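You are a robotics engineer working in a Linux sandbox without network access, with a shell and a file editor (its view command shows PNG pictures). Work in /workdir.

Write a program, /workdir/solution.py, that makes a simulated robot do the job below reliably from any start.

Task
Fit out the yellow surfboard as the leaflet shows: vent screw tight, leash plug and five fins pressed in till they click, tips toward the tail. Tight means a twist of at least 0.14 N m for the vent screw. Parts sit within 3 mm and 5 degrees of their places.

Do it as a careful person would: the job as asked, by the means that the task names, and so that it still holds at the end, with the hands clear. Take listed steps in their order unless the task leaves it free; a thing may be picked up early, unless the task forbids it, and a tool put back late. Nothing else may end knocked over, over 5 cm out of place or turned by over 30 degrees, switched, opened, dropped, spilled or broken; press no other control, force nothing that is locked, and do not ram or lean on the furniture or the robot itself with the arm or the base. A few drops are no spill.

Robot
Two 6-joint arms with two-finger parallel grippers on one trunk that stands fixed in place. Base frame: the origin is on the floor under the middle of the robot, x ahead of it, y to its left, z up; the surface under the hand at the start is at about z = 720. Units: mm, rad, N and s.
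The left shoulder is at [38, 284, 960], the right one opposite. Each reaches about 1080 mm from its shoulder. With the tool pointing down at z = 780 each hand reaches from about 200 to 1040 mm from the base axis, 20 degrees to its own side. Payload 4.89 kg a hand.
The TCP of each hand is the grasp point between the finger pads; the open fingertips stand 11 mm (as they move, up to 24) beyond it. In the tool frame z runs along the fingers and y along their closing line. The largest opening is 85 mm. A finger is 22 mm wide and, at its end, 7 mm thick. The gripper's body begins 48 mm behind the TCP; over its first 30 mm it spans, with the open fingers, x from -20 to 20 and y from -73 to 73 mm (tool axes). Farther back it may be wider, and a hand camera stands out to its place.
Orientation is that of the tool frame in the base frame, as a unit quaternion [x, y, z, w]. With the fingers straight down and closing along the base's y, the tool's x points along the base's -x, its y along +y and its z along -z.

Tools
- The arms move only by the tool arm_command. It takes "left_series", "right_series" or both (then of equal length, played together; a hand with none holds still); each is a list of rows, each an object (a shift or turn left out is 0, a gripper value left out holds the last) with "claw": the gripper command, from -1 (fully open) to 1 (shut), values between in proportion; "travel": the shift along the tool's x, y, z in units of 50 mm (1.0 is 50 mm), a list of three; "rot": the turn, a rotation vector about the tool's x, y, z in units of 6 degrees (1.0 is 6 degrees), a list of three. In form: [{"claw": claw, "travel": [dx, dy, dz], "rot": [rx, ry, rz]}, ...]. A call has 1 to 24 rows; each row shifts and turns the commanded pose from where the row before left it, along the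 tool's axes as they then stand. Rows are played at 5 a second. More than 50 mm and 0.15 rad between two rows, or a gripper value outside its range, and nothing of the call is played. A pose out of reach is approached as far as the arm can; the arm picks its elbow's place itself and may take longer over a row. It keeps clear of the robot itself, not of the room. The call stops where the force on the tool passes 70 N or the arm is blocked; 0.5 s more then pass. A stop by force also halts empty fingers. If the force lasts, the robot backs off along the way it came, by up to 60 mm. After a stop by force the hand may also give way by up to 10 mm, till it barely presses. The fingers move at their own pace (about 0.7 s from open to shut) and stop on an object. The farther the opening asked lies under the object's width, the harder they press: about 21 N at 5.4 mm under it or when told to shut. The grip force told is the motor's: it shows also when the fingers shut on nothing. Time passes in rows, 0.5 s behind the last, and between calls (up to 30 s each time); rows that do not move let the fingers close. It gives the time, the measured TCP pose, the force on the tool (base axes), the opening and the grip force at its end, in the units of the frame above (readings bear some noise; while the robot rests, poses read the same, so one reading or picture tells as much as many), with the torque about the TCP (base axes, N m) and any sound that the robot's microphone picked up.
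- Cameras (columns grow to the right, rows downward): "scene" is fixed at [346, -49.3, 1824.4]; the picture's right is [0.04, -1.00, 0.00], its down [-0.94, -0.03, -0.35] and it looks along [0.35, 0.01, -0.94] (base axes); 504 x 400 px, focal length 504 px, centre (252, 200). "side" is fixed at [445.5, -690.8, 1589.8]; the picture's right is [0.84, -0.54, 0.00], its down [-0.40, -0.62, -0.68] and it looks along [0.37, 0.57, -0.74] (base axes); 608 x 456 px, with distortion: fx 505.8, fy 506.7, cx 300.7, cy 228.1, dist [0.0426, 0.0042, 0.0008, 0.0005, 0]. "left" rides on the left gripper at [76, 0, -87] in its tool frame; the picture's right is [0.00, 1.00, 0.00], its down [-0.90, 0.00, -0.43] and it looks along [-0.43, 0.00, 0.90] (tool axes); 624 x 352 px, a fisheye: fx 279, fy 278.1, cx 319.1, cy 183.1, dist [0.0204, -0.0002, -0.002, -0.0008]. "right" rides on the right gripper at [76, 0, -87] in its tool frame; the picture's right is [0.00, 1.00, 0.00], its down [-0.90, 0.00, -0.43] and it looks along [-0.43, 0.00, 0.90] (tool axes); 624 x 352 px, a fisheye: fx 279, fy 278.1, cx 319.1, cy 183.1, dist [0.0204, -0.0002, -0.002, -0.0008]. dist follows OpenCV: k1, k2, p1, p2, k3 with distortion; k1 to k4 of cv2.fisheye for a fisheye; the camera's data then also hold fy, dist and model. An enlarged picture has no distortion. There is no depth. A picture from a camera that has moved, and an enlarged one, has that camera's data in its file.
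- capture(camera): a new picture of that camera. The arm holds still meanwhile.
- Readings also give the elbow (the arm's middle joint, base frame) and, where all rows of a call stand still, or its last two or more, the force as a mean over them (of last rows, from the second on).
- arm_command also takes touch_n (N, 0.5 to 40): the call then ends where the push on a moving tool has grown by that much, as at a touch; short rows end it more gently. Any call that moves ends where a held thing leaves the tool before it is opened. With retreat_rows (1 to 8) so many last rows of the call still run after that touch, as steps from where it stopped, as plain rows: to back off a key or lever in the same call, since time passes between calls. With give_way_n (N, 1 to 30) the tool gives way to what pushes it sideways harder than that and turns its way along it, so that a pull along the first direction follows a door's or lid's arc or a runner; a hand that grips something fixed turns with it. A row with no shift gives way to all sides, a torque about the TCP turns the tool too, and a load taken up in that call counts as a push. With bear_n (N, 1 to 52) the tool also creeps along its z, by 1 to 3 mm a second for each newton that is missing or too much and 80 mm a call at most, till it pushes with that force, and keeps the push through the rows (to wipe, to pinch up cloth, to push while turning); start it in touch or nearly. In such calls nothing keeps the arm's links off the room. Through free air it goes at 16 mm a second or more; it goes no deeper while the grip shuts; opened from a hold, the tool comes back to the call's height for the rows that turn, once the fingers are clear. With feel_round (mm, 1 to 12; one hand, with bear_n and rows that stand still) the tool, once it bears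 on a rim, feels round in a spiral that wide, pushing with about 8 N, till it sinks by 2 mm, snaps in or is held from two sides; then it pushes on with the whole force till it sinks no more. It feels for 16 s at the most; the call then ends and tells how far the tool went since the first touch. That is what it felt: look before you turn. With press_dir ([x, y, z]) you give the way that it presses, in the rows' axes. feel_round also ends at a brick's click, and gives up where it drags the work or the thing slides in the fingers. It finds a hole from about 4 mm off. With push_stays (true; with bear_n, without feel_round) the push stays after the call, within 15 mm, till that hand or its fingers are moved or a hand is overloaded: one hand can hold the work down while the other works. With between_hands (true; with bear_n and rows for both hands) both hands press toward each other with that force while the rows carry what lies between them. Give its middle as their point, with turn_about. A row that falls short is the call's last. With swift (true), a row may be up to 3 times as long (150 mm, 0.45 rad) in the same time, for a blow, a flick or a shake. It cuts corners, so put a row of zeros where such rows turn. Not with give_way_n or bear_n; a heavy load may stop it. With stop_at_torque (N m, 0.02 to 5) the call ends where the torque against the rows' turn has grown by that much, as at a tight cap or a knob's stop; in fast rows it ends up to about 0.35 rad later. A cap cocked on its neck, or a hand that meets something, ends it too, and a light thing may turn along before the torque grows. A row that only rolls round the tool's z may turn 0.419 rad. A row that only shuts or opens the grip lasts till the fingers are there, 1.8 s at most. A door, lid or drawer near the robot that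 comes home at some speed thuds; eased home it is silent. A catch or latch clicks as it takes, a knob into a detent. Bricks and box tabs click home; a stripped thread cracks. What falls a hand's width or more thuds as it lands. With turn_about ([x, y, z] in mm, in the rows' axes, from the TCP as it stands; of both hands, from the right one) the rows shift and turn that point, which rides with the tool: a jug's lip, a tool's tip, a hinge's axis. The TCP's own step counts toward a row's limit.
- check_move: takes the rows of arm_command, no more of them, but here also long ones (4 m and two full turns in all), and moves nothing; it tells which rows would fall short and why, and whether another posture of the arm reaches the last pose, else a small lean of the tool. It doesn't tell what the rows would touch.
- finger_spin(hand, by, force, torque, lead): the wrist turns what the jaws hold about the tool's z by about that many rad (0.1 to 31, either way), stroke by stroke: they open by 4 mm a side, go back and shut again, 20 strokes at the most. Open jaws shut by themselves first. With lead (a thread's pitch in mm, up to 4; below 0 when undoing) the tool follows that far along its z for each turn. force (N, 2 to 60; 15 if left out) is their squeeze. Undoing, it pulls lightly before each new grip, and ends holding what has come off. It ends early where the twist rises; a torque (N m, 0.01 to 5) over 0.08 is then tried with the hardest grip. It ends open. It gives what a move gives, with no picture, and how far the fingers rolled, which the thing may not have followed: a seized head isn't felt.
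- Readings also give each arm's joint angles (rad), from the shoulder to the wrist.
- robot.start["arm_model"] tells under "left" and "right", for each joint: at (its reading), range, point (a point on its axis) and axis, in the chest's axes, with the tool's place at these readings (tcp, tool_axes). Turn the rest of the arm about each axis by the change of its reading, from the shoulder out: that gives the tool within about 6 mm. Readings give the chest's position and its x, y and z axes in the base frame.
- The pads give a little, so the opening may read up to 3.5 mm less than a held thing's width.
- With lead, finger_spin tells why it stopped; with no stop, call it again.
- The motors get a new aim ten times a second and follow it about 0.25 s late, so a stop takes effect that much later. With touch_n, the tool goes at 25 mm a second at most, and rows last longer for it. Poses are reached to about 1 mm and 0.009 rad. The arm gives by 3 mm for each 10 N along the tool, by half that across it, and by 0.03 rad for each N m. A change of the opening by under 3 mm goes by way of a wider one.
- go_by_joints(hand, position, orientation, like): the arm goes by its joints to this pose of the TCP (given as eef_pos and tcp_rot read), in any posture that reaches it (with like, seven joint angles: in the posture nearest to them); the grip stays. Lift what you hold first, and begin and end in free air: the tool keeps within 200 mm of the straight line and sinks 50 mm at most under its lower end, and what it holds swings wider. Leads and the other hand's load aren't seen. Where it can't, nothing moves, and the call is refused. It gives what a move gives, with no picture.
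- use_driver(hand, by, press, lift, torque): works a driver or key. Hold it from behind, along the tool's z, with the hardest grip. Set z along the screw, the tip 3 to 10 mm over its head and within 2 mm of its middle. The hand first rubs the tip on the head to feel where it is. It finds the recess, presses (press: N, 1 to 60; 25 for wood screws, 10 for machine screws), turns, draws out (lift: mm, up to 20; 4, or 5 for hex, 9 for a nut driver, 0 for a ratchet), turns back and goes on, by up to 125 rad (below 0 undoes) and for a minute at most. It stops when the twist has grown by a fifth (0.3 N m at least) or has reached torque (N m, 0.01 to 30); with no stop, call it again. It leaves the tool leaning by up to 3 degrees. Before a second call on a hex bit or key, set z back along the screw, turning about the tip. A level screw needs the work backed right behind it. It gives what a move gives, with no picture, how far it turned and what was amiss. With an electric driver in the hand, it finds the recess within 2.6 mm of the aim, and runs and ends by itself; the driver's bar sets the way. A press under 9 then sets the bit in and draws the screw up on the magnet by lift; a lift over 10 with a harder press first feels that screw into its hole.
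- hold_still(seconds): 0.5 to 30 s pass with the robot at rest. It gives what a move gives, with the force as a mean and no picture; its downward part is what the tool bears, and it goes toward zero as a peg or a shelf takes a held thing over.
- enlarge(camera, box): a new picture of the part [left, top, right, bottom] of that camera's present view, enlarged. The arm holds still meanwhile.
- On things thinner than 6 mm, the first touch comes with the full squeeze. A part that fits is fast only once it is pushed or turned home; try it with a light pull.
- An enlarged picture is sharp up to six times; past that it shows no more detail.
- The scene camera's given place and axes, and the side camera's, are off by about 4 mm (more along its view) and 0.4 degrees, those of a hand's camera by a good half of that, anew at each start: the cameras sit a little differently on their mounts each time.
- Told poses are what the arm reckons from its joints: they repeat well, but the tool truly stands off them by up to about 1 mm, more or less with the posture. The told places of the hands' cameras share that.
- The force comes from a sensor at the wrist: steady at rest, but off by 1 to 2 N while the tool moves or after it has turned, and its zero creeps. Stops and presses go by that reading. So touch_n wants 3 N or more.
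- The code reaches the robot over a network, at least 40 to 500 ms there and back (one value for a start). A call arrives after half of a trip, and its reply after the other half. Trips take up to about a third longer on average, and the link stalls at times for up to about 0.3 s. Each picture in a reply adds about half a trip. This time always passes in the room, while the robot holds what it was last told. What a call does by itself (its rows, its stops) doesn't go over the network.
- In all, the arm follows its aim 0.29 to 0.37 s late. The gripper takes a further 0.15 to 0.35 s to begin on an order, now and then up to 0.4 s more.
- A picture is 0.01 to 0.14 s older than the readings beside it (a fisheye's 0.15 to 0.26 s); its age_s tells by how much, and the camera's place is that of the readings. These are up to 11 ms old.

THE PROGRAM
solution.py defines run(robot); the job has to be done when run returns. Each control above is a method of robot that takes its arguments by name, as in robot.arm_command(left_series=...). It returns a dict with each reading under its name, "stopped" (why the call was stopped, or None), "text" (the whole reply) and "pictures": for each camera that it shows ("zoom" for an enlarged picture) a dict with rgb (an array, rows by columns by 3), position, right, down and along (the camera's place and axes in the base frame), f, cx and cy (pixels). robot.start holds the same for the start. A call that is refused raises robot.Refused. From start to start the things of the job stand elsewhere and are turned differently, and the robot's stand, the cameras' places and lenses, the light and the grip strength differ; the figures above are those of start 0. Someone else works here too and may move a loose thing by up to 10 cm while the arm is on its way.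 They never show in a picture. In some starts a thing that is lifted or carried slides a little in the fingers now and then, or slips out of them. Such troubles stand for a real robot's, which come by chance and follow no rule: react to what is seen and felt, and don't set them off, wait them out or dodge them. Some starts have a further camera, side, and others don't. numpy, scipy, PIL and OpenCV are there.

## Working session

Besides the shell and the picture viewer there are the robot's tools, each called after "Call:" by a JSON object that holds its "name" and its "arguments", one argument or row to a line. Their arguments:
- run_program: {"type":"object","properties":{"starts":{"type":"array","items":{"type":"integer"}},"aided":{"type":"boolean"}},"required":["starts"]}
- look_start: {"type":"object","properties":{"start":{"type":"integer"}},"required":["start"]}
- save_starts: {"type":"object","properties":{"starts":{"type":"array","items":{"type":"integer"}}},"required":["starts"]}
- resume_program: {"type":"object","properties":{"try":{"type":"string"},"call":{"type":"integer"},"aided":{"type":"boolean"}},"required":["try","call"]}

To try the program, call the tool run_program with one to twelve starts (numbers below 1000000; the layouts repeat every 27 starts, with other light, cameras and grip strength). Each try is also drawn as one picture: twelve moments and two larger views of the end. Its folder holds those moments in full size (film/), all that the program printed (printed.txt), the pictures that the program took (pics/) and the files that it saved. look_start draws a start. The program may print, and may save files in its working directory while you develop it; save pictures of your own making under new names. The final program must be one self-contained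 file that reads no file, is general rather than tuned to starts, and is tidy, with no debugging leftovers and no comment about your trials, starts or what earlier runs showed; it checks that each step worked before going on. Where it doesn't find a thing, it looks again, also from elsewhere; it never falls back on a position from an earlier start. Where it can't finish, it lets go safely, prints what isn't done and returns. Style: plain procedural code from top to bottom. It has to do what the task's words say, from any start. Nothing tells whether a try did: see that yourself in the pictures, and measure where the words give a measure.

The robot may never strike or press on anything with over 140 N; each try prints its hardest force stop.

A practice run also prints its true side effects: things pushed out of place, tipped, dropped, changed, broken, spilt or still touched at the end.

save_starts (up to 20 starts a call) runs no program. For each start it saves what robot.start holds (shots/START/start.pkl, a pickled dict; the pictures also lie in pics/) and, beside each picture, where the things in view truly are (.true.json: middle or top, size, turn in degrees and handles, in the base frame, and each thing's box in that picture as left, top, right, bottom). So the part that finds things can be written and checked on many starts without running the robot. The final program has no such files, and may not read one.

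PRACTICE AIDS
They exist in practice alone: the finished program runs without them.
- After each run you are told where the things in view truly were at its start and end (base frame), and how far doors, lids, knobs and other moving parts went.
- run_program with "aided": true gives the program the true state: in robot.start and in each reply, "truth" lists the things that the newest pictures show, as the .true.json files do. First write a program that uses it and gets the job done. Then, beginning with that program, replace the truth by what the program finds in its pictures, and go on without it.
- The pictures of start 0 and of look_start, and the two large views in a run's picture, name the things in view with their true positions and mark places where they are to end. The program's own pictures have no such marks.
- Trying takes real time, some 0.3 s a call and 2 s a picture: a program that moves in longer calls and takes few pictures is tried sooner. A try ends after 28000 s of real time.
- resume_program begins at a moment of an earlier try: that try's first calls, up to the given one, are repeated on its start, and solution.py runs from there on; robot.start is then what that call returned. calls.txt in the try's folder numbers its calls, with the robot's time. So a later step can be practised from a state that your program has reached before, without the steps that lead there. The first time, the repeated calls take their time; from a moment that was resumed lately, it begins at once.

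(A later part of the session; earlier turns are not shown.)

```bash
cd /workdir && ls dev && wc -l dev/p*.py && cat dev/mk
```

```text
base.py
big.pkl
boards.pkl
dbg.py
e1.py
e2.py
e3.py
e4.py
e5.py
e6.py
e7.py
fin0.pkl
fin1.pkl
kin.py
leaf.pkl
lib.py
m1.png
m2.png
m3.png
mk
mont.py
p0_head.py
p1_io.py
p2_shapes.py
p3_fit.py
p4_move.py
p5_find.py
p6_locate.py
p7_plan.py
t1.py
t10.py
t2.py
t3.py
t4.py
t5.py
t6.py
t7.py
t8.py
t9.py
tr.py
vis.py
x6.py
  156 dev/p0_head.py
  133 dev/p1_io.py
  136 dev/p2_shapes.py
  232 dev/p3_fit.py
  197 dev/p4_move.py
  149 dev/p5_find.py
  214 dev/p6_locate.py
  195 dev/p7_plan.py
 1412 total
#!/bin/bash
cd /workdir; cat dev/p[0-9]_*.py $(for f in "$@"; do echo dev/$f.py; done) > solution.py; python3 -m py_compile solution.py && wc -l solution.py
```

```bash
cd /workdir && cat dev/p0_head.py dev/p1_io.py dev/p2_shapes.py
```

```text
"""Fits out the surfboard in the leaflet's order: vent screw, leash plug, small, medium and large fins.

Units are mm, rad, N. A pose is a 4 x 4 matrix in the robot's base frame.
"""
from functools import lru_cache
from itertools import islice, product

import cv2
import numpy as np
from scipy import ndimage
from scipy.spatial import ConvexHull
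from scipy.spatial.distance import cdist
from scipy.spatial.transform import Rotation

HANDS = ("left", "right")
OTHER = {"left": "right", "right": "left"}
SIDE = {"left": 1, "right": -1}
X, Y, Z = np.eye(3)

# What the program knows at the moment: readings, commanded poses, where things are.
reading = {}
commanded = {}
world = {}


class Trouble(Exception):
    """A step did not work; the caller looks again and tries anew."""


# ---------------------------------------------------------------- geometry

def unit(v):
    v = np.asarray(v, float)
    return v / np.maximum(np.linalg.norm(v, axis=-1, keepdims=True), 1e-12)


def make_pose(position=(0, 0, 0), rotation=np.eye(3)):
    pose = np.eye(4)
    pose[:3, :3], pose[:3, 3] = rotation, position
    return pose


def turn(axis, degrees):
    return make_pose(rotation=Rotation.from_rotvec(unit(axis) * np.radians(degrees)).as_matrix())


def shifted(pose, by):
    return make_pose(pose[:3, 3] + by, pose[:3, :3])


def nudged(pose, step):
    """The pose shifted by step[:3] and turned by the rotation vector step[3:], both in its own axes."""
    return pose @ make_pose(step[:3], Rotation.from_rotvec(step[3:]).as_matrix())


def inverse(pose):
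    return make_pose(-pose[:3, :3].T @ pose[:3, 3], pose[:3, :3].T)


def apply(pose, points):
    return np.asarray(points, float) @ pose[:3, :3].T + pose[:3, 3]


def frame(position, z_axis, y_hint):
    """The pose with this z axis whose y axis comes nearest to the hint."""
    z_axis = unit(z_axis)
    x_axis = unit(np.cross(y_hint, z_axis))
    return make_pose(position, np.stack([x_axis, np.cross(z_axis, x_axis), z_axis], 1))


def heading(degrees):
    return np.array([np.cos(np.radians(degrees)), np.sin(np.radians(degrees)), 0.0])


def bearing(azimuth, elevation):
    return np.cos(np.radians(elevation)) * heading(azimuth) + np.sin(np.radians(elevation)) * Z


def difference(a, b):
    """Shift and rotation vector, in base axes, that take pose a to pose b."""
    return b[:3, 3] - a[:3, 3], Rotation.from_matrix(b[:3, :3] @ a[:3, :3].T).as_rotvec()


def apart(a, b):
    shift, twist = difference(a, b)
    return np.linalg.norm(shift), np.degrees(np.linalg.norm(twist))


def angle_between(a, b):
    return np.degrees(np.arccos(np.clip(unit(a) @ unit(b), -1, 1)))


def line(start, goal, step, turn_step=0.13):
    """Poses on the straight way from start (left out) to goal."""
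    shift, twist = difference(start, goal)
    count = int(max(1, np.ceil(np.linalg.norm(shift) / step), np.ceil(np.linalg.norm(twist) / turn_step)))
    return [make_pose(start[:3, 3] + shift * k / count,
                      Rotation.from_rotvec(twist * k / count).as_matrix() @ start[:3, :3])
            for k in range(1, count + 1)]


# ---------------------------------------------------------------- arm kinematics

UPPER_ARM, FOREARM, WRIST_ASIDE, WRIST_AHEAD, WRIST_TO_TCP = 425.0, 392.0, 134.0, 100.0, 242.0
# Base turn, shoulder, elbow, wrist pitch, wrist yaw, roll; with a margin to the stops and singularities.
JOINT_LOW = np.array([-1.9, -1.2, 0.2, -1.0, 0.3, -2.9])
JOINT_HIGH = np.array([1.9, 1.8, 2.6, 4.6, 2.84, 2.9])


def arm_base(hand):
    return np.array([60.0, 420.0 * SIDE[hand], 960.0])


def joints_for(hand, pose):
    """The joint angles for a pose of the tool with the elbow up, or None if it is out of reach."""
    side = SIDE[hand]
    tool_x, tool_z = pose[:3, 0], pose[:3, 2]
    wx, wy, wz = pose[:3, 3] - WRIST_TO_TCP * tool_z - arm_base(hand)
    radius = np.hypot(wx, wy)
    if radius < 2 * WRIST_ASIDE:
        return None
    azimuth = np.arctan2(wy, wx) + side * np.arcsin(WRIST_ASIDE / radius)
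    c, s = np.cos(azimuth), np.sin(azimuth)
    pitch = np.arctan2(-(tool_z[0] * c + tool_z[1] * s), -tool_z[2])
    yaw = np.pi / 2 + side * np.arcsin(np.clip(tool_z[1] * c - tool_z[0] * s, -1, 1))
    ahead = np.array([c * np.cos(pitch), s * np.cos(pitch), -np.sin(pitch)])
    roll = -side * np.arctan2(pose[:3, 1] @ ahead, -tool_x @ ahead)
    out = wx * c + wy * s - WRIST_AHEAD * np.cos(pitch)
    up = wz + WRIST_AHEAD * np.sin(pitch)
    bend = (out ** 2 + up ** 2 - UPPER_ARM ** 2 - FOREARM ** 2) / (2 * UPPER_ARM * FOREARM)
    if abs(bend) > 1:
        return None
    elbow = np.arccos(bend)
    shoulder = np.arctan2(out, up) - np.arctan2(FOREARM * np.sin(elbow), UPPER_ARM + FOREARM * np.cos(elbow))
    joints = np.array([-side * azimuth, shoulder, elbow, shoulder + elbow - pitch, yaw, roll])
    return joints if np.all((joints > JOINT_LOW) & (joints < JOINT_HIGH)) else None


def arm_frames(hand, joints):
    """The tool's pose and the corner points of the arm, from the shoulder to the flange."""
    side = SIDE[hand]
    base_turn, shoulder, elbow, wrist, yaw, roll = joints
    out = np.array([np.cos(base_turn), -side * np.sin(base_turn), 0.0])
    inward = -side * np.array([-out[1], out[0], 0.0])
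    pitch = shoulder + elbow - wrist
    ahead = out * np.cos(pitch) - Z * np.sin(pitch)
    tool_z = (-Z * np.cos(pitch) - out * np.sin(pitch)) * np.sin(yaw) + inward * np.cos(yaw)
    tool_x = -ahead * np.cos(roll) + side * np.cross(tool_z, ahead) * np.sin(roll)
    at_elbow = arm_base(hand) + UPPER_ARM * (out * np.sin(shoulder) + Z * np.cos(shoulder))
    at_wrist = at_elbow + FOREARM * (out * np.sin(shoulder + elbow) + Z * np.cos(shoulder + elbow))
    centre = at_wrist + WRIST_ASIDE * inward + WRIST_AHEAD * ahead
    corners = np.array([arm_base(hand) + 138 * inward, at_elbow + 138 * inward, at_elbow + 7 * inward,
                        at_wrist + 7 * inward, at_wrist + WRIST_ASIDE * inward, centre, centre + 100 * tool_z])
    rotation = np.stack([tool_x, np.cross(tool_z, tool_x), tool_z], 1)
    return make_pose(centre + WRIST_TO_TCP * tool_z, rotation), corners


# ---------------------------------------------------------------- commands and readings

def note(reply):
    reading.update({key: value for key, value in reply.items() if key != "pictures"})
    heard = " ".join(line for line in reply["text"].splitlines() if line.startswith("heard"))
    reading["clicks"] = reading.get("clicks", 0) + ("snap" in heard or "click" in heard)
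    return reply


def tool_pose(hand):
    return make_pose(reading[hand + "_eef_pos"], Rotation.from_quat(reading[hand + "_tcp_rot"]).as_matrix())


def arm_joints(hand):
    return np.delete(np.array(reading[hand + "_joint angles"], float), 2)


def gap(hand):
    return reading[hand + "_finger_gap"]


def force(hand):
    return np.array(reading[hand + "_contact_force"], float)


def claw(width):
    return float(np.clip(1 - 2 * width / 85, -1, 1))


def follow(robot, paths, widths=None, **options):
    """Plays each hand's list of poses, all hands together. Gives why the robot stopped, or None."""
    count = max(len(path) for path in paths.values())
    for first in range(0, count, 24):
        series = {}
        for hand, path in paths.items():
            rows = []
            for k in range(first, min(first + 24, count)):
                pose = path[min(k, len(path) - 1)]
                step, commanded[hand] = inverse(commanded[hand]) @ pose, pose
                rows.append({"travel": (step[:3, 3] / 50).tolist(),
                             "rot": (Rotation.from_matrix(step[:3, :3]).as_rotvec(degrees=True) / 6).tolist()})
                if widths and hand in widths:
                    rows[-1]["claw"] = claw(widths[hand])
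            series[hand + "_series"] = rows
        reply = note(robot.arm_command(**series, **options))
        if reply["stopped"] or "bear_n" in options or "give_way_n" in options:
            commanded.update({hand: tool_pose(hand) for hand in paths})
        if reply["stopped"]:
            return reply["stopped"]
    return None


def set_fingers(robot, hand, width):
    follow(robot, {hand: [commanded[hand]]}, {hand: width})


def joint_line(hand, start, goal, step):
    """Tool poses on the straight way in joint space, no more than step apart."""
    count = 1
    while True:
        poses = [arm_frames(hand, start + (goal - start) * k / count)[0] for k in range(count + 1)]
        sizes = np.array([apart(a, b) for a, b in zip(poses, poses[1:])]) / [step, 7.5]
        if sizes.max() <= 1:
            return poses[1:]
        count = max(count + 1, int(count * sizes.max()))


# ---------------------------------------------------------------- cameras

CAMERA_IN_TOOL = make_pose([76.0, 0.0, -87.0], np.array([[0, 1, 0], [-0.9035, 0, -0.4286], [-0.4286, 0, 0.9035]]).T)


def as_view(picture, camera):
    """A picture with the pose that its camera is told to have, and the one it is found to have."""
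    told = make_pose(picture["position"], np.stack([picture[key] for key in ("right", "down", "along")], 1))
    return dict(picture, camera=camera, told=told, pose=nudged(told, world["mount"].get(camera, np.zeros(6))))


def project(view, points):
    local = (np.asarray(points, float) - view["pose"][:3, 3]) @ view["pose"][:3, :3]
    x, y, z = local[..., 0], local[..., 1], local[..., 2]
    if view.get("model") == "fisheye":
        off_axis = np.maximum(np.hypot(x, y), 1e-9)
        theta = np.arctan2(off_axis, z)
        scale = theta * np.polyval(np.append(view["dist"][::-1], 1), theta ** 2) / off_axis
    else:
        scale = 1 / np.maximum(z, 1e-3)
        if view.get("model") == "radial":
            r2 = np.minimum((x * x + y * y) * scale ** 2, 4)
            scale = scale * (1 + view["dist"][0] * r2 + view["dist"][1] * r2 ** 2)
    return np.stack([view["cx"] - 0.5 + view["f"] * x * scale,
                     view["cy"] - 0.5 + view.get("fy", view["f"]) * y * scale], -1)


def capture(robot, camera):
    return as_view(note(robot.capture(camera=camera))["pictures"][camera], camera)


def present_view(camera):
    """The camera's geometry as it stands now, without a new picture."""
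    view = world["lens"][camera]
    if camera in HANDS:
        return dict(view, pose=nudged(tool_pose(camera) @ CAMERA_IN_TOOL, world["mount"][camera]))
    return view


def close_up(robot, camera, centre, radius):
    """An enlarged picture of a ball of space."""
    view = present_view(camera)
    height, width = view["rgb"].shape[:2]
    pixels = project(view, centre + radius * np.vstack([view["pose"][:3, :2].T, -view["pose"][:3, :2].T]))
    low = np.clip(np.minimum(pixels.min(0), pixels.mean(0) - 25), 0, [width - 50, height - 50])
    high = np.clip(np.maximum(pixels.max(0), low + 50), 50, [width, height])
    box = [int(value) for value in (*low, *high)]
    return as_view(note(robot.enlarge(camera=camera, box=box))["pictures"]["zoom"], camera)


def looking(eye, target, camera_side):
    """The tool pose that puts the hand's camera at eye, aimed at target, on that side of the hand."""
    along = unit(np.asarray(target, float) - eye)
    return frame(eye, along, -np.asarray(camera_side, float)) @ inverse(CAMERA_IN_TOOL)


def begin(robot):
    note(robot.start)
    commanded.update({hand: tool_pose(hand) for hand in HANDS})
    world.update(board=None, holder=None, leaflet=None, board_by={}, holds=dict.fromkeys(HANDS),
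                 mount={hand: np.zeros(6) for hand in HANDS})
    world["parts"] = [{"kind": kind, "slot": slot, "pose": None, "sure": False, "fitted": False}
                      for kind, slot in [(kind, None) for kind in ROUNDS] + [(kind, k) for k, (kind, _) in enumerate(HOLDER_SLOTS)]]
    world["lens"] = {camera: as_view(picture, camera) for camera, picture in robot.start["pictures"].items()}


# ---------------------------------------------------------------- shapes of the things
# Board frame: origin in the leash socket on the deck, x toward the tail, z up.
# Part frames: origin on the face that seats on the deck, z up; x toward a fin's tip or along the plug's bar.

TABLE_Z, HOLDER_TOP, DECK_Z = 720.0, 742.0, 782.0
TAB_DEPTH = 14.0
FINS = {"small fin": (52.0, 60.0), "medium fin": (72.0, 85.0), "large fin": (90.0, 102.0)}  # tab length, height
ROUNDS = {"vent screw": (13.7, 14.0, 4.7, 11.0), "leash plug": (16.0, 12.0, 9.0, 13.0)}  # head r, h; shank r, length
STEPS = [("vent screw", -238, 0), ("leash plug", 0, 0), ("small fin", -83, 0), ("medium fin", -113, 98),
         ("medium fin", -113, -98), ("large fin", -238, 145), ("large fin", -238, -145)]
HOLDER_SLOTS = [("small fin", -100), ("medium fin", -50), ("medium fin", 0), ("large fin", 50), ("large fin", 100)]
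HOLDER_SIZE, HOLDER_SLOT_X = (190.0, 250.0), -25.0
BOARD_RAIL = [(31, 102), (10, 122), (-30, 137), (-110, 158), (-200, 176), (-300, 193), (-540, 212), (-1200, 212)]
# Height, leading edge and trailing edge of a blade, as shares of its height and of its root's length.
BLADE = np.array([[0, -0.003, 1.005], [0.1, 0.007, 0.931], [0.2, 0.033, 0.874], [0.3, 0.076, 0.837],
                  [0.4, 0.135, 0.828], [0.5, 0.208, 0.837], [0.6, 0.302, 0.87], [0.7, 0.418, 0.923],
                  [0.8, 0.56, 0.99], [0.88, 0.70, 1.05], [0.94, 0.84, 1.088], [1, 1.08, 1.108]])


def ring(radius, z, count=32):
    angles = np.linspace(0, 2 * np.pi, count, endpoint=False)
    return np.stack([radius * np.cos(angles), radius * np.sin(angles), np.full(count, float(z))], 1)


def plate(length, width, z):
    return np.array([[x * length / 2, y * width / 2, z] for x, y in ((1, 1), (-1, 1), (-1, -1), (1, -1))], float)


def sheet(ups, acrosses):
    """Points on the leaning leaflet, so far up from and so far along its lower edge."""
    return np.array([[0.454 * up, across, 0.891 * up] for up in ups for across in acrosses])


def blade_edges(kind, z):
    """x of the leading and of the trailing edge at this height over the root."""
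    tab, height = FINS[kind]
    return [(np.interp(z / height, BLADE[:, 0], BLADE[:, k]) - 0.5) * (tab + 11) for k in (1, 2)]


def fin_area(kind, spacing):
    """Evenly spread points on a fin's middle plane, and its area."""
    tab, height = FINS[kind]
    xs, zs = np.meshgrid(np.arange(-tab, tab, spacing), np.arange(spacing / 2 - TAB_DEPTH, height, spacing))
    front, rear = blade_edges(kind, zs)
    inside = np.where(zs > 0, (xs > front) & (xs < rear), np.abs(xs) < tab / 2)
    return np.stack([xs, 0 * xs, zs], -1)[inside], inside.sum() * spacing ** 2


def depth_of(kind):
    """How far a part reaches into its socket."""
    return TAB_DEPTH if kind in FINS else ROUNDS[kind][3]


def make_shape(kind):
    """A part as a list of convex pieces, each given by its corners."""
    if kind in FINS:
        tab, height = FINS[kind]
        sections = []
        for share in BLADE[:, 0]:
            front, rear = blade_edges(kind, share * height)
            sections.append(np.array([[front + along * (rear - front), side * wide * (3.5 - 1.5 * share), share * height]
                                      for along, wide in ((0, 0.1), (0.08, 0.7), (0.35, 1), (1, 0.1)) for side in (1, -1)]))
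        foot = np.vstack([plate(tab, 7, 0), plate(tab, 7, 1.2 - TAB_DEPTH), plate(tab - 2.4, 4.6, -TAB_DEPTH)])
        return [foot] + [np.vstack(pair) for pair in zip(sections, sections[1:])]
    radius, height, shank, length = ROUNDS[kind]
    if kind == "vent screw":
        return [np.vstack([ring(radius - 0.8, 0), ring(radius, 1), ring(radius, height - 1), ring(radius - 0.8, height)]),
                np.vstack([ring(shank, 0), ring(shank, 2 - length), ring(3.9, -length)])]
    return [np.vstack([ring(radius, 0), ring(radius, height - 2), ring(radius - 0.6, height - 0.6), ring(radius - 2, height)]),
            np.vstack([ring(shank, 0), ring(shank, 2 - length), ring(shank - 1.6, -length)])]


def make_flange(kind):
    if kind in FINS:
        return plate(FINS[kind][0] + 16.7, 23.9, 0)
    return ring(12.2 if kind == "vent screw" else 16.15, 0)


SHAPES = {kind: make_shape(kind) for kind in (*FINS, *ROUNDS)}
FLANGES = [make_flange(kind) + [x, y, 0] for kind, x, y in STEPS]


def seat(step, hand=None):
    """Where the part of a step belongs, as that hand reckons it."""
    _, x, y = STEPS[step]
    return world["board_by"].get(hand, world["board"]) @ make_pose([x, y, 0])


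# ---------------------------------------------------------------- shape of the robot, as balls (x, y, z, radius)

def fingertip(width):
    """How far the fingertips stand beyond the TCP at this opening."""
    return float(np.interp(width, [0, 20, 32, 45, 65, 85], [24, 24, 23.2, 21.8, 17.6, 11]))


def bar(start, end, radius, spacing=1.3):
    count = int(np.ceil(np.linalg.norm(np.subtract(end, start)) / (spacing * radius))) + 1
    return np.column_stack([np.linspace(start, end, count), np.full(count, float(radius))])


@lru_cache(maxsize=None)
def hand_balls(width):
    """The hand in its tool frame; the fourth number of a ball is its radius."""
    half, tip = width / 2, fingertip(width)
    knuckle = np.interp(width, [0, 20, 45, 85], [-68, -72, -79, -92])
    bars = [bar([0, 0, -112], [0, 0, -150], 41), bar([0, -20, -84], [0, 20, -84], 24), bar([0, -12, -63], [0, 12, -63], 17),
            bar([-40, 0, -95], [-40, 0, -110], 21), bar([40, 0, -120], [70, 0, -105], 10), bar([85, 0, -100], [85, 0, -100], 23)]
    for side in (1, -1):
        for x in (-7.5, 0, 7.5):
            bars.append(bar([x, side * (half + 3.5), tip - 3.5], [x, side * (half + 3.5), tip - 36], 3.5, 1.6))
        for x in (-3, 3):
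            bars.append(bar([x, side * (half + 8.5), tip - 11], [x, side * (half + 8.5), tip - 38], 5))
        for x in (-7, 7):
            bars.append(bar([x, side * (half + 9), tip - 45], [x, side * (half + 23), tip - 48], 8.5))
            bars.append(bar([x * 1.6, side * (half + 8), tip - 52], [x * 1.6, side * 15, -72], 8))
        bars.append(bar([0, side * (half + 25), tip - 50], [0, side * 63, knuckle], 10))
    return np.vstack(bars)


def placed(pose, balls):
    return np.column_stack([apply(pose, balls[:, :3]), balls[:, 3]])


def arm_balls(corners):
    """Upper arm, forearm and wrist between the arm's corner points."""
    _, shoulder_end, elbow, wrist_start, wrist_bend, centre, flange = corners
    aside, ahead, along = unit(wrist_bend - wrist_start), unit(centre - wrist_bend), unit(flange - centre)
    return np.vstack([bar(corners[0], shoulder_end, 65), bar(shoulder_end, elbow, 70), bar(elbow, wrist_start, 50, 1),
                      bar(wrist_start - 20 * aside, wrist_bend, 50), bar(wrist_bend - 20 * ahead, centre, 50),
                      bar(centre - 20 * along, flange - 25 * along, 50)])


def hand_now(hand):
    return placed(tool_pose(hand), hand_balls(round(gap(hand))))
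```

```bash
cd /workdir && cat dev/p3_fit.py dev/p4_move.py
```

```text
# ---------------------------------------------------------------- fitting shapes to pictures

def ramp(values, low, high):
    return np.clip((values - low) / (high - low), 0, 1)


def evidence(view, kind):
    """A picture that is about 1 on things of this colour and 0 beside them; for the pale plug, the log colours."""
    store = view.setdefault("evidence", {})
    if kind not in store:
        rgb = cv2.GaussianBlur(view["rgb"].astype(np.float32), (0, 0), 0.8) + 5
        logs = np.log(rgb)
        red, blue = logs[..., 0] - logs[..., 1], logs[..., 2] - logs[..., 1]
        orange = ramp(-blue / np.maximum(red, 0.1), 0.6, 0.9)
        if kind == "socket":
            yellow = rgb[..., 0] + rgb[..., 1] - 2 * rgb[..., 2]
            image = 1 - yellow / max(np.percentile(yellow, 90), 40)
        else:
            image = {"board": lambda: ramp(-blue, 0.45, 0.75) * ramp(-blue - 2.4 * red, 0, 0.15),
                     "holder": lambda: ramp(red, 0.12, 0.24) * ramp(-blue, 0.2, 0.4) * (1 - ramp(-blue - 2.4 * red, 0, 0.15)),
                     "vent screw": lambda: ramp(red, 0.27, 0.62) * orange,
                     "small fin": lambda: ramp(-red, 0, 0.3) * ramp(-blue, 0, 0.25),
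                     "medium fin": lambda: ramp(red, 0.35, 0.75) * (1 - orange),
                     "large fin": lambda: ramp(blue - red, 0.15, 0.55) * ramp(blue, 0, 0.2),
                     "leash plug": lambda: 2.5 * logs,
                     "pale": lambda: 2 * logs.min(axis=2)}[kind]()
        store[kind] = np.float32(image)
    return store[kind]


def sample(image, pixels):
    pixels = np.float32(pixels)
    flat = pixels.reshape(len(pixels), -1, 2)
    values = cv2.remap(image, flat[..., 0], flat[..., 1], cv2.INTER_LINEAR, borderMode=cv2.BORDER_REPLICATE)
    return values.reshape(pixels.shape[:-1] + image.shape[2:])


def pixel_size(view, point):
    return np.linalg.norm(point - view["pose"][:3, 3]) / view["f"]


def in_picture(view, pixels, border=4):
    height, width = view["rgb"].shape[:2]
    inside = (pixels > border).all(-1) & (pixels < [width - 1 - border, height - 1 - border]).all(-1)
    if view.get("model") == "fisheye":
        inside &= np.linalg.norm(pixels - [view["cx"], view["cy"]], axis=-1) < 1.05 * view["f"]
    return inside


def draw_pieces(view, pieces, pose, mask):
    for piece in pieces:
        corners = np.clip(project(view, apply(pose, piece)), -3000, 3000)
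        cv2.fillConvexPoly(mask, cv2.convexHull(np.int32(np.round(corners * 8))), 1, shift=3)
    return mask


def blank(view):
    return np.zeros(view["rgb"].shape[:2], np.uint8)


def draw_balls(view, balls, mask, margin=1.5):
    ahead = balls[(balls[:, :3] - view["pose"][:3, 3]) @ view["pose"][:3, 2] > balls[:, 3] + 10]
    pixels = project(view, ahead[:, :3])
    rims = project(view, ahead[:, :3] + (ahead[:, 3:] + margin) * view["pose"][:3, 0])
    for pixel, radius in zip(np.clip(pixels, -3000, 3000), np.linalg.norm(rims - pixels, axis=1)):
        cv2.circle(mask, (int(pixel[0]), int(pixel[1])), int(min(radius, 2000)) + 1, 1, -1)
    return mask


def aimed(view, kind, pieces=None, hidden=None):
    """A view together with the thing that is looked for in it, and a mask of where it cannot show."""
    evidence(view, kind)
    return dict(view, kind=kind, pieces=SHAPES[kind] if pieces is None else pieces,
                hidden=blank(view) if hidden is None else hidden)


def outline(view, pose, spacing):
    """Points on a thing's outline, in its own frame, and the outward directions there in the picture."""
    gap_px = max(2.0, spacing / pixel_size(view, pose[:3, 3]))
    points, normals = [], []
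    for piece in view["pieces"]:
        pixels = project(view, apply(pose, piece))
        hull = cv2.convexHull(np.float32(pixels), returnPoints=False)[:, 0]
        hull = np.append(hull, hull[0])
        sides = np.diff(pixels[hull], axis=0)
        run = np.append(0, np.cumsum(np.linalg.norm(sides, axis=1)))
        at = np.arange(0.5, min(max(run[-1] / gap_px, 1), 500)) * gap_px
        points.append(np.stack([np.interp(at, run, piece[hull, k]) for k in range(3)], 1))
        normals.append(unit(sides[np.searchsorted(run[:-1], at) - 1][:, ::-1] * [1, -1]))
    points, normals = np.vstack(points), np.vstack(normals)
    beyond = project(view, apply(pose, points)) + 2.5 * normals
    free = sample(draw_pieces(view, view["pieces"], pose, blank(view)), beyond) == 0
    return points[free], normals[free]


def plug_creases(view, pose, spacing):
    """The rim of the plug's cup, or of its shank's end, whichever faces the camera."""
    eye = apply(inverse(pose), view["pose"][:3, 3])
    radius, z = (11.0, 12.0) if eye[2] > 0 else (7.4, -13.0)
    points = ring(radius, z, int(2 * np.pi * radius / spacing))
    if abs(unit(eye)[2]) < 0.25:
        points = points[:0]
    tangents = project(view, apply(pose, points + 0.02 * np.cross(Z, points))) - project(view, apply(pose, points))
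    return points, unit(tangents[:, ::-1] * [1, -1])


def edges_of(view, pose, spacing=2.0):
    """The points of a thing's edges that this view can show, with their normals."""
    points, normals = outline(view, pose, spacing)
    if view["kind"] == "leash plug":
        points, normals = (np.vstack(pair) for pair in zip((points, normals), plug_creases(view, pose, spacing)))
    if not len(points):
        return points, normals
    pixels = project(view, apply(pose, points))
    shown = in_picture(view, pixels) & (sample(view["hidden"], pixels) == 0)
    return points[shown], normals[shown]


def match_edges(view, pose, reach):
    """Looks across the outline for the real edge. Gives points, normals, the pixels found, and which count."""
    points, normals = edges_of(view, pose)
    if not len(points):
        return points, normals, normals, np.zeros(0, bool)
    reach_px = max(1.5, reach / pixel_size(view, pose[:3, 3]))
    offsets = np.arange(-np.ceil(reach_px) - 2, np.ceil(reach_px) + 2.1, 0.5)
    pixels = project(view, apply(pose, points))
    across = pixels[:, None] + offsets[:, None] * normals[:, None]
    along = normals[:, None, ::-1] * [1, -1]
    profile = sum(sample(evidence(view, view["kind"]), across + k * along) for k in (-1.5, 0, 1.5)) / 3
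    drop = profile[:, :-6] - profile[:, 6:]
    if drop.ndim == 3:
        drop = np.linalg.norm(drop, axis=2) / np.sqrt(3)
    offsets = offsets[3:-3]
    peak = np.zeros_like(drop)
    peak[:, 1:-1] = drop[:, 1:-1] * ((drop[:, 1:-1] >= drop[:, :-2]) & (drop[:, 1:-1] > drop[:, 2:]))
    best = np.clip((np.minimum(peak, 0.5) * (1 - 0.6 * (offsets / offsets[-1]) ** 2)).argmax(1), 1, len(offsets) - 2)
    index = np.arange(len(points))
    before, top, after = (drop[index, best + k] for k in (-1, 0, 1))
    found = offsets[best] + np.clip(0.25 * (before - after) / np.minimum(before - 2 * top + after, -1e-4), -0.5, 0.5)
    return points, normals, pixels + found[:, None] * normals, peak[index, best] > (0.1 if profile.ndim == 3 else 0.17)


def misfit(view, pose, match):
    """Distances in mm from the outline to the edges that were found."""
    points, normals, found, good = match
    return ((project(view, apply(pose, points[good])) - found[good]) * normals[good]).sum(1) * pixel_size(view, pose[:3, 3])


def support(views, pose):
    """The share of the outline in view that has an edge right under it."""
    hits, count = 0, 4
    for view in views:
        tolerance = max(0.6, 1.2 * pixel_size(view, pose[:3, 3]))
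        match = match_edges(view, pose, 1.5 * tolerance)
        hits += np.sum(np.abs(misfit(view, pose, match)) < tolerance)
        count += len(match[0])
    return hits / count


def robust_steps(errors, step, noise):
    """Gauss-Newton steps that make the errors small, discount outliers and keep the step itself near unit size."""
    for _ in range(3):
        now = errors(step)
        slope = np.array([(errors(step + probe) - now) / 1e-3 for probe in 1e-3 * np.eye(len(step))])
        weight = 0.3 / (noise ** 2 + now ** 2)
        step = step - np.linalg.solve((slope * weight) @ slope.T + np.eye(len(step)), slope @ (weight * now) + step)
    return step


def refine(views, pose, freedom, reach, axes=None):
    """Draws a pose onto the edges. freedom tells how far it may be off along and about the axes (mm, degrees)."""
    def moved(step):
        return nudged(axes, step * scale) @ within

    def errors(step):
        now = moved(step)
        return np.concatenate([misfit(view, now, match) for view, match in zip(views, matches)])

    axes = pose if axes is None else axes
    within, scale = inverse(axes) @ pose, np.array(freedom, float) * np.repeat([1, np.pi / 180], 3)
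    step = np.zeros(6)
    for reach_now in np.geomspace(reach, 0.7, 6):
        matches = [match_edges(view, moved(step), reach_now) for view in views]
        step = robust_steps(errors, step, max(0.3, reach_now / 3))
    return moved(step)


def best_fit(views, guesses, freedom, reach, axes=None, enough=1.0):
    """The share of the outline that the best of the refined guesses explains, and that pose."""
    best = 0.0, None
    for guess in guesses:
        pose = refine(views, guess, freedom, reach, axes)
        best = max(best, (support(views, pose), pose), key=lambda fit: fit[0])
        if best[0] > enough:
            break
    return best


def scan(views, poses, shifts, grain):
    """Scores the outline of each pose under all these shifts. Gives each pose at its best shift, the best first."""
    slopes = []
    for view in views:
        blur = max(1.0, 1.5 * grain / pixel_size(view, poses[0][:3, 3]))
        soft = cv2.GaussianBlur(evidence(view, view["kind"]), (0, 0), blur)
        soft = soft.reshape(soft.shape[:2] + (-1,))
        slopes.append([np.float32(np.gradient(soft, axis=axis) * 2.5 * blur) for axis in (1, 0)])
    results = []
    for pose in poses:
        total, count = np.zeros(len(shifts)), 0
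        for view, (by_column, by_row) in zip(views, slopes):
            points, normals = edges_of(view, pose, 4 * grain)
            if len(points):
                moves = project(view, shifts + pose[:3, 3]) - project(view, pose[:3, 3])
                pixels = project(view, apply(pose, points)) + moves[:, None]
                du, dv = sample(by_column, pixels), sample(by_row, pixels)
                across = du * normals[:, :1] + dv * normals[:, 1:]
                along = dv * normals[:, :1] - du * normals[:, 1:]
                across = np.abs(across) if view["kind"] == "leash plug" else -across
                total += np.clip((across - np.abs(along)).mean(2) / 0.35, 0, 1).sum(1)
                count += len(points)
        results.append((total.max() / max(count, 10), shifted(pose, shifts[total.argmax()])))
    return [pose for _, pose in sorted(results, key=lambda result: -result[0])]


def bar_angle(view, pose):
    """By how many degrees the bar in the plug's cup is turned from the pose's x axis."""
    xs, ys = np.meshgrid(np.arange(-8, 8.1, 0.2), np.arange(-8, 8.1, 0.2))
    cup = sample(np.float32(view["rgb"]).mean(2), project(view, apply(pose, np.stack([xs, ys, 7 + 0 * xs], -1))))
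    by_y, by_x = np.gradient(cv2.GaussianBlur(cup, (0, 0), 1.5))
    slopes = (by_x + 1j * by_y)[np.hypot(xs, ys) < 6]
    return np.degrees(np.angle(-np.sum(slopes ** 2))) / 2


# ---------------------------------------------------------------- keeping clear of things

SPOKES = unit([spoke for spoke in product((-1, 0, 1), repeat=3) if any(spoke)])


def solid(*corner_sets):
    """A convex body, as planes that touch it from all sides and a ball round it."""
    corners = np.vstack(corner_sets)
    normals = np.vstack([np.unique(ConvexHull(corners).equations[:, :3].round(2), axis=0), SPOKES])
    normals, centre = unit(normals), (corners.min(0) + corners.max(0)) / 2
    return normals, (corners @ normals.T).max(0), centre, np.linalg.norm(corners - centre, axis=1).max()


def make_solids(kind):
    if kind in ROUNDS:
        return [solid(piece) for piece in SHAPES[kind]]
    return [solid(*SHAPES[kind][first:last]) for first, last in ((0, 1), (1, 4), (4, 8), (8, 12))]


def make_filling(kind):
    """Balls that stand in for a part while it is carried."""
    if kind in ROUNDS:
        radius, height, shank, length = ROUNDS[kind]
        rims = [ring(radius - 4, 4, 10), ring(radius - 4, height - 4, 10), ring(shank - 4, 4 - length, 6)]
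        return np.column_stack([np.vstack(rims), np.full(26, 4.0)])
    tab, height = FINS[kind]
    bars = [bar([4 - tab / 2, 0, 4 - TAB_DEPTH], [tab / 2 - 4, 0, 4 - TAB_DEPTH], 4, 2.5)]
    for z in np.linspace(4, height - 2, 8):
        front, rear = blade_edges(kind, z)
        bars.append(bar([min(front + 4, rear - 4), 0, z], [rear - 4, 0, z], 4, 3))
    return np.vstack(bars)


SOLIDS = {kind: make_solids(kind) for kind in SHAPES}
SOLIDS["board"] = [solid([[x, side * y, z] for x, y in BOARD_RAIL for side in (1, -1) for z in (0, TABLE_Z - DECK_Z)]),
                   solid(plate(50, 420, 0) - 379 * X, plate(50, 420, 12) - 379 * X)]
SOLIDS["holder"] = [solid(plate(*HOLDER_SIZE, 0), plate(*HOLDER_SIZE, TABLE_Z - HOLDER_TOP))]
SOLIDS["leaflet"] = [solid(sheet([-8, 305], [-220, 220]) - 8 * X, [[200, -220, 0], [200, 220, 0]])]
FILLINGS = {kind: make_filling(kind) for kind in SHAPES}


def things(but=None):
    """Name and pose of all that stands on the table, as far as it is known."""
    fixed = [(name, world[name]) for name in ("board", "holder", "leaflet") if world.get(name) is not None]
    return fixed + [(part["kind"], part["pose"]) for part in world["parts"] if part["pose"] is not None and part is not but]


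def clearance(balls, among, least=60.0):
    """The smallest distance of the balls from the table and from these things, up to a limit."""
    least = min(least, (balls[:, 2] - balls[:, 3]).min() - TABLE_Z)
    for name, pose in among:
        local = (balls[:, :3] - pose[:3, 3]) @ pose[:3, :3]
        for normals, offsets, centre, radius in SOLIDS[name]:
            near = ((local - centre) ** 2).sum(1) < (balls[:, 3] + radius + max(least, 0)) ** 2
            if near.any():
                least = min(least, ((local[near] @ normals.T - offsets).max(1) - balls[near, 3]).min())
    return least


def between(balls, others):
    return (cdist(balls[:, :3], others[:, :3]) - balls[:, 3:] - others[:, 3]).min()


def body(hand, pose, width, load=None):
    """Balls of the arm, the hand and its load (kind, pose in the hand); None where the arm cannot take the pose."""
    joints = joints_for(hand, pose)
    if joints is None:
        return None
    balls, corners = placed(pose, hand_balls(round(width))), arm_frames(hand, joints)[1]
    if between(balls, bar(corners[2], corners[3], 50)) < 30:
        return None
    return np.vstack([balls, arm_balls(corners)] + ([placed(pose @ load[1], FILLINGS[load[0]])] if load else []))


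def load_of(hand):
    part = world["holds"][hand]
    return (part["kind"], part["held"]) if part else None


def body_now(hand):
    balls = [hand_now(hand), arm_balls(arm_frames(hand, arm_joints(hand))[1])]
    if load_of(hand):
        balls.append(placed(tool_pose(hand) @ load_of(hand)[1], FILLINGS[load_of(hand)[0]]))
    return np.vstack(balls)


def room(hand, pose, width, among, load=None, other=None):
    """How much room the arm has in this pose among these things and the other arm's balls."""
    balls = body(hand, pose, width, load)
    if balls is None:
        return -np.inf
    return clearance(balls, among, 60.0 if other is None else min(60.0, between(balls, other)))


# ---------------------------------------------------------------- moving

def pointing_down(position, camera_azimuth):
    return frame(position, -Z, np.cross(-Z, heading(camera_azimuth)))


PARKED = {hand: pointing_down([480, 560 * SIDE[hand], 1050], 180) for hand in HANDS}


def exits(hand, pose):
    """The pose itself, and places to which the hand may draw back from it before it swings away."""
    inward = unit((arm_base(hand) - pose[:3, 3]) * [1, 1, 0])
    ways = (0 * Z, 35 * Z, 70 * Z, -70 * pose[:3, 2], 120 * Z, 100 * Z + 70 * inward, 200 * Z + 50 * inward,
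            240 * Z + 180 * inward)
    return [shifted(pose, way) for way in ways]


def route(hand, goal, width):
    """A clear path for the hand from where it is to the goal, or None."""
    among, load, other = things(), load_of(hand), body_now(OTHER[hand])
    step = 32 if load else 44

    def free(poses, margin):
        return all(room(hand, pose, width, among, load, other) >= margin for pose in poses)

    def ways_out(end, margin):
        here = room(hand, end, width, among, load, other)
        return [(out, joints_for(hand, out)) for out in exits(hand, end)
                if free([out], margin) and free(line(end, out, 15), min(margin, here) - 2)]

    def leg(start, end):
        return line(start, end, step) + [end] if apart(start, end)[0] > 1 else []

    def length(pair):
        (out, out_joints), (into, into_joints) = pair
        return apart(start, out)[0] + apart(into, goal)[0] + 300 * np.abs(into_joints - out_joints).max()

    start = commanded[hand]
    for margin in (18, 9) if load else (30, 15, 6):
        pairs = sorted(product(ways_out(start, margin) or [], ways_out(goal, margin)), key=length)
        for (out, out_joints), (into, into_joints) in pairs:
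            swing = joint_line(hand, out_joints, into_joints, min(step, 2 * margin))
            if free(swing[len(swing) // 2::len(swing)] + swing, margin):
                return leg(start, out) + joint_line(hand, out_joints, into_joints, step) + [into] + leg(into, goal)
    return None


def check_hold(hand):
    """Raises Trouble if the part that the hand held has left it."""
    part = world["holds"][hand]
    if part and gap(hand) < 0.4 * part["width"]:
        world["holds"][hand] = None
        raise Trouble(f"the {part['kind']} left the fingers")


def move(robot, hand, path, width=None, **options):
    """Moves one hand. Gives True if a touch that was asked for ended the move; other stops are Trouble."""
    stopped = follow(robot, {hand: path}, None if width is None else {hand: width}, **options)
    for each in HANDS:
        check_hold(each)
    if stopped and not options:
        raise Trouble(f"the {hand} hand was stopped: {stopped}")
    return bool(stopped)


def glide(robot, hand, goal, step=20.0, width=None):
    """Moves straight through free air, and brings the commanded pose in line with the measured one."""
    move(robot, hand, line(commanded[hand], goal, step) + [goal], width)
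    arrive(hand)


def arrive(hand):
    shift, twist = difference(commanded[hand], tool_pose(hand))
    far = np.linalg.norm(shift) > 8
    share = 1.0 if far else 0.6
    commanded[hand] = make_pose(commanded[hand][:3, 3] + share * shift,
                                Rotation.from_rotvec(share * twist).as_matrix() @ commanded[hand][:3, :3])
    if far:
        raise Trouble(f"the {hand} hand fell short")


def travel(robot, hand, goal, width=None):
    """Takes the hand to a pose along a clear path; the other arm makes way if it has to."""
    widest = max(gap(hand), width or 0)
    path = route(hand, goal, widest)
    if path is None and goal is not PARKED[hand] and not parked(OTHER[hand]):
        park(robot, OTHER[hand])
        path = route(hand, goal, widest)
    if path is None:
        raise Trouble(f"no clear way for the {hand} hand")
    move(robot, hand, path, width)
    arrive(hand)


def parked(hand):
    return apart(tool_pose(hand), PARKED[hand])[0] < 10


def park(robot, hand):
    if not parked(hand):
        travel(robot, hand, PARKED[hand])
```

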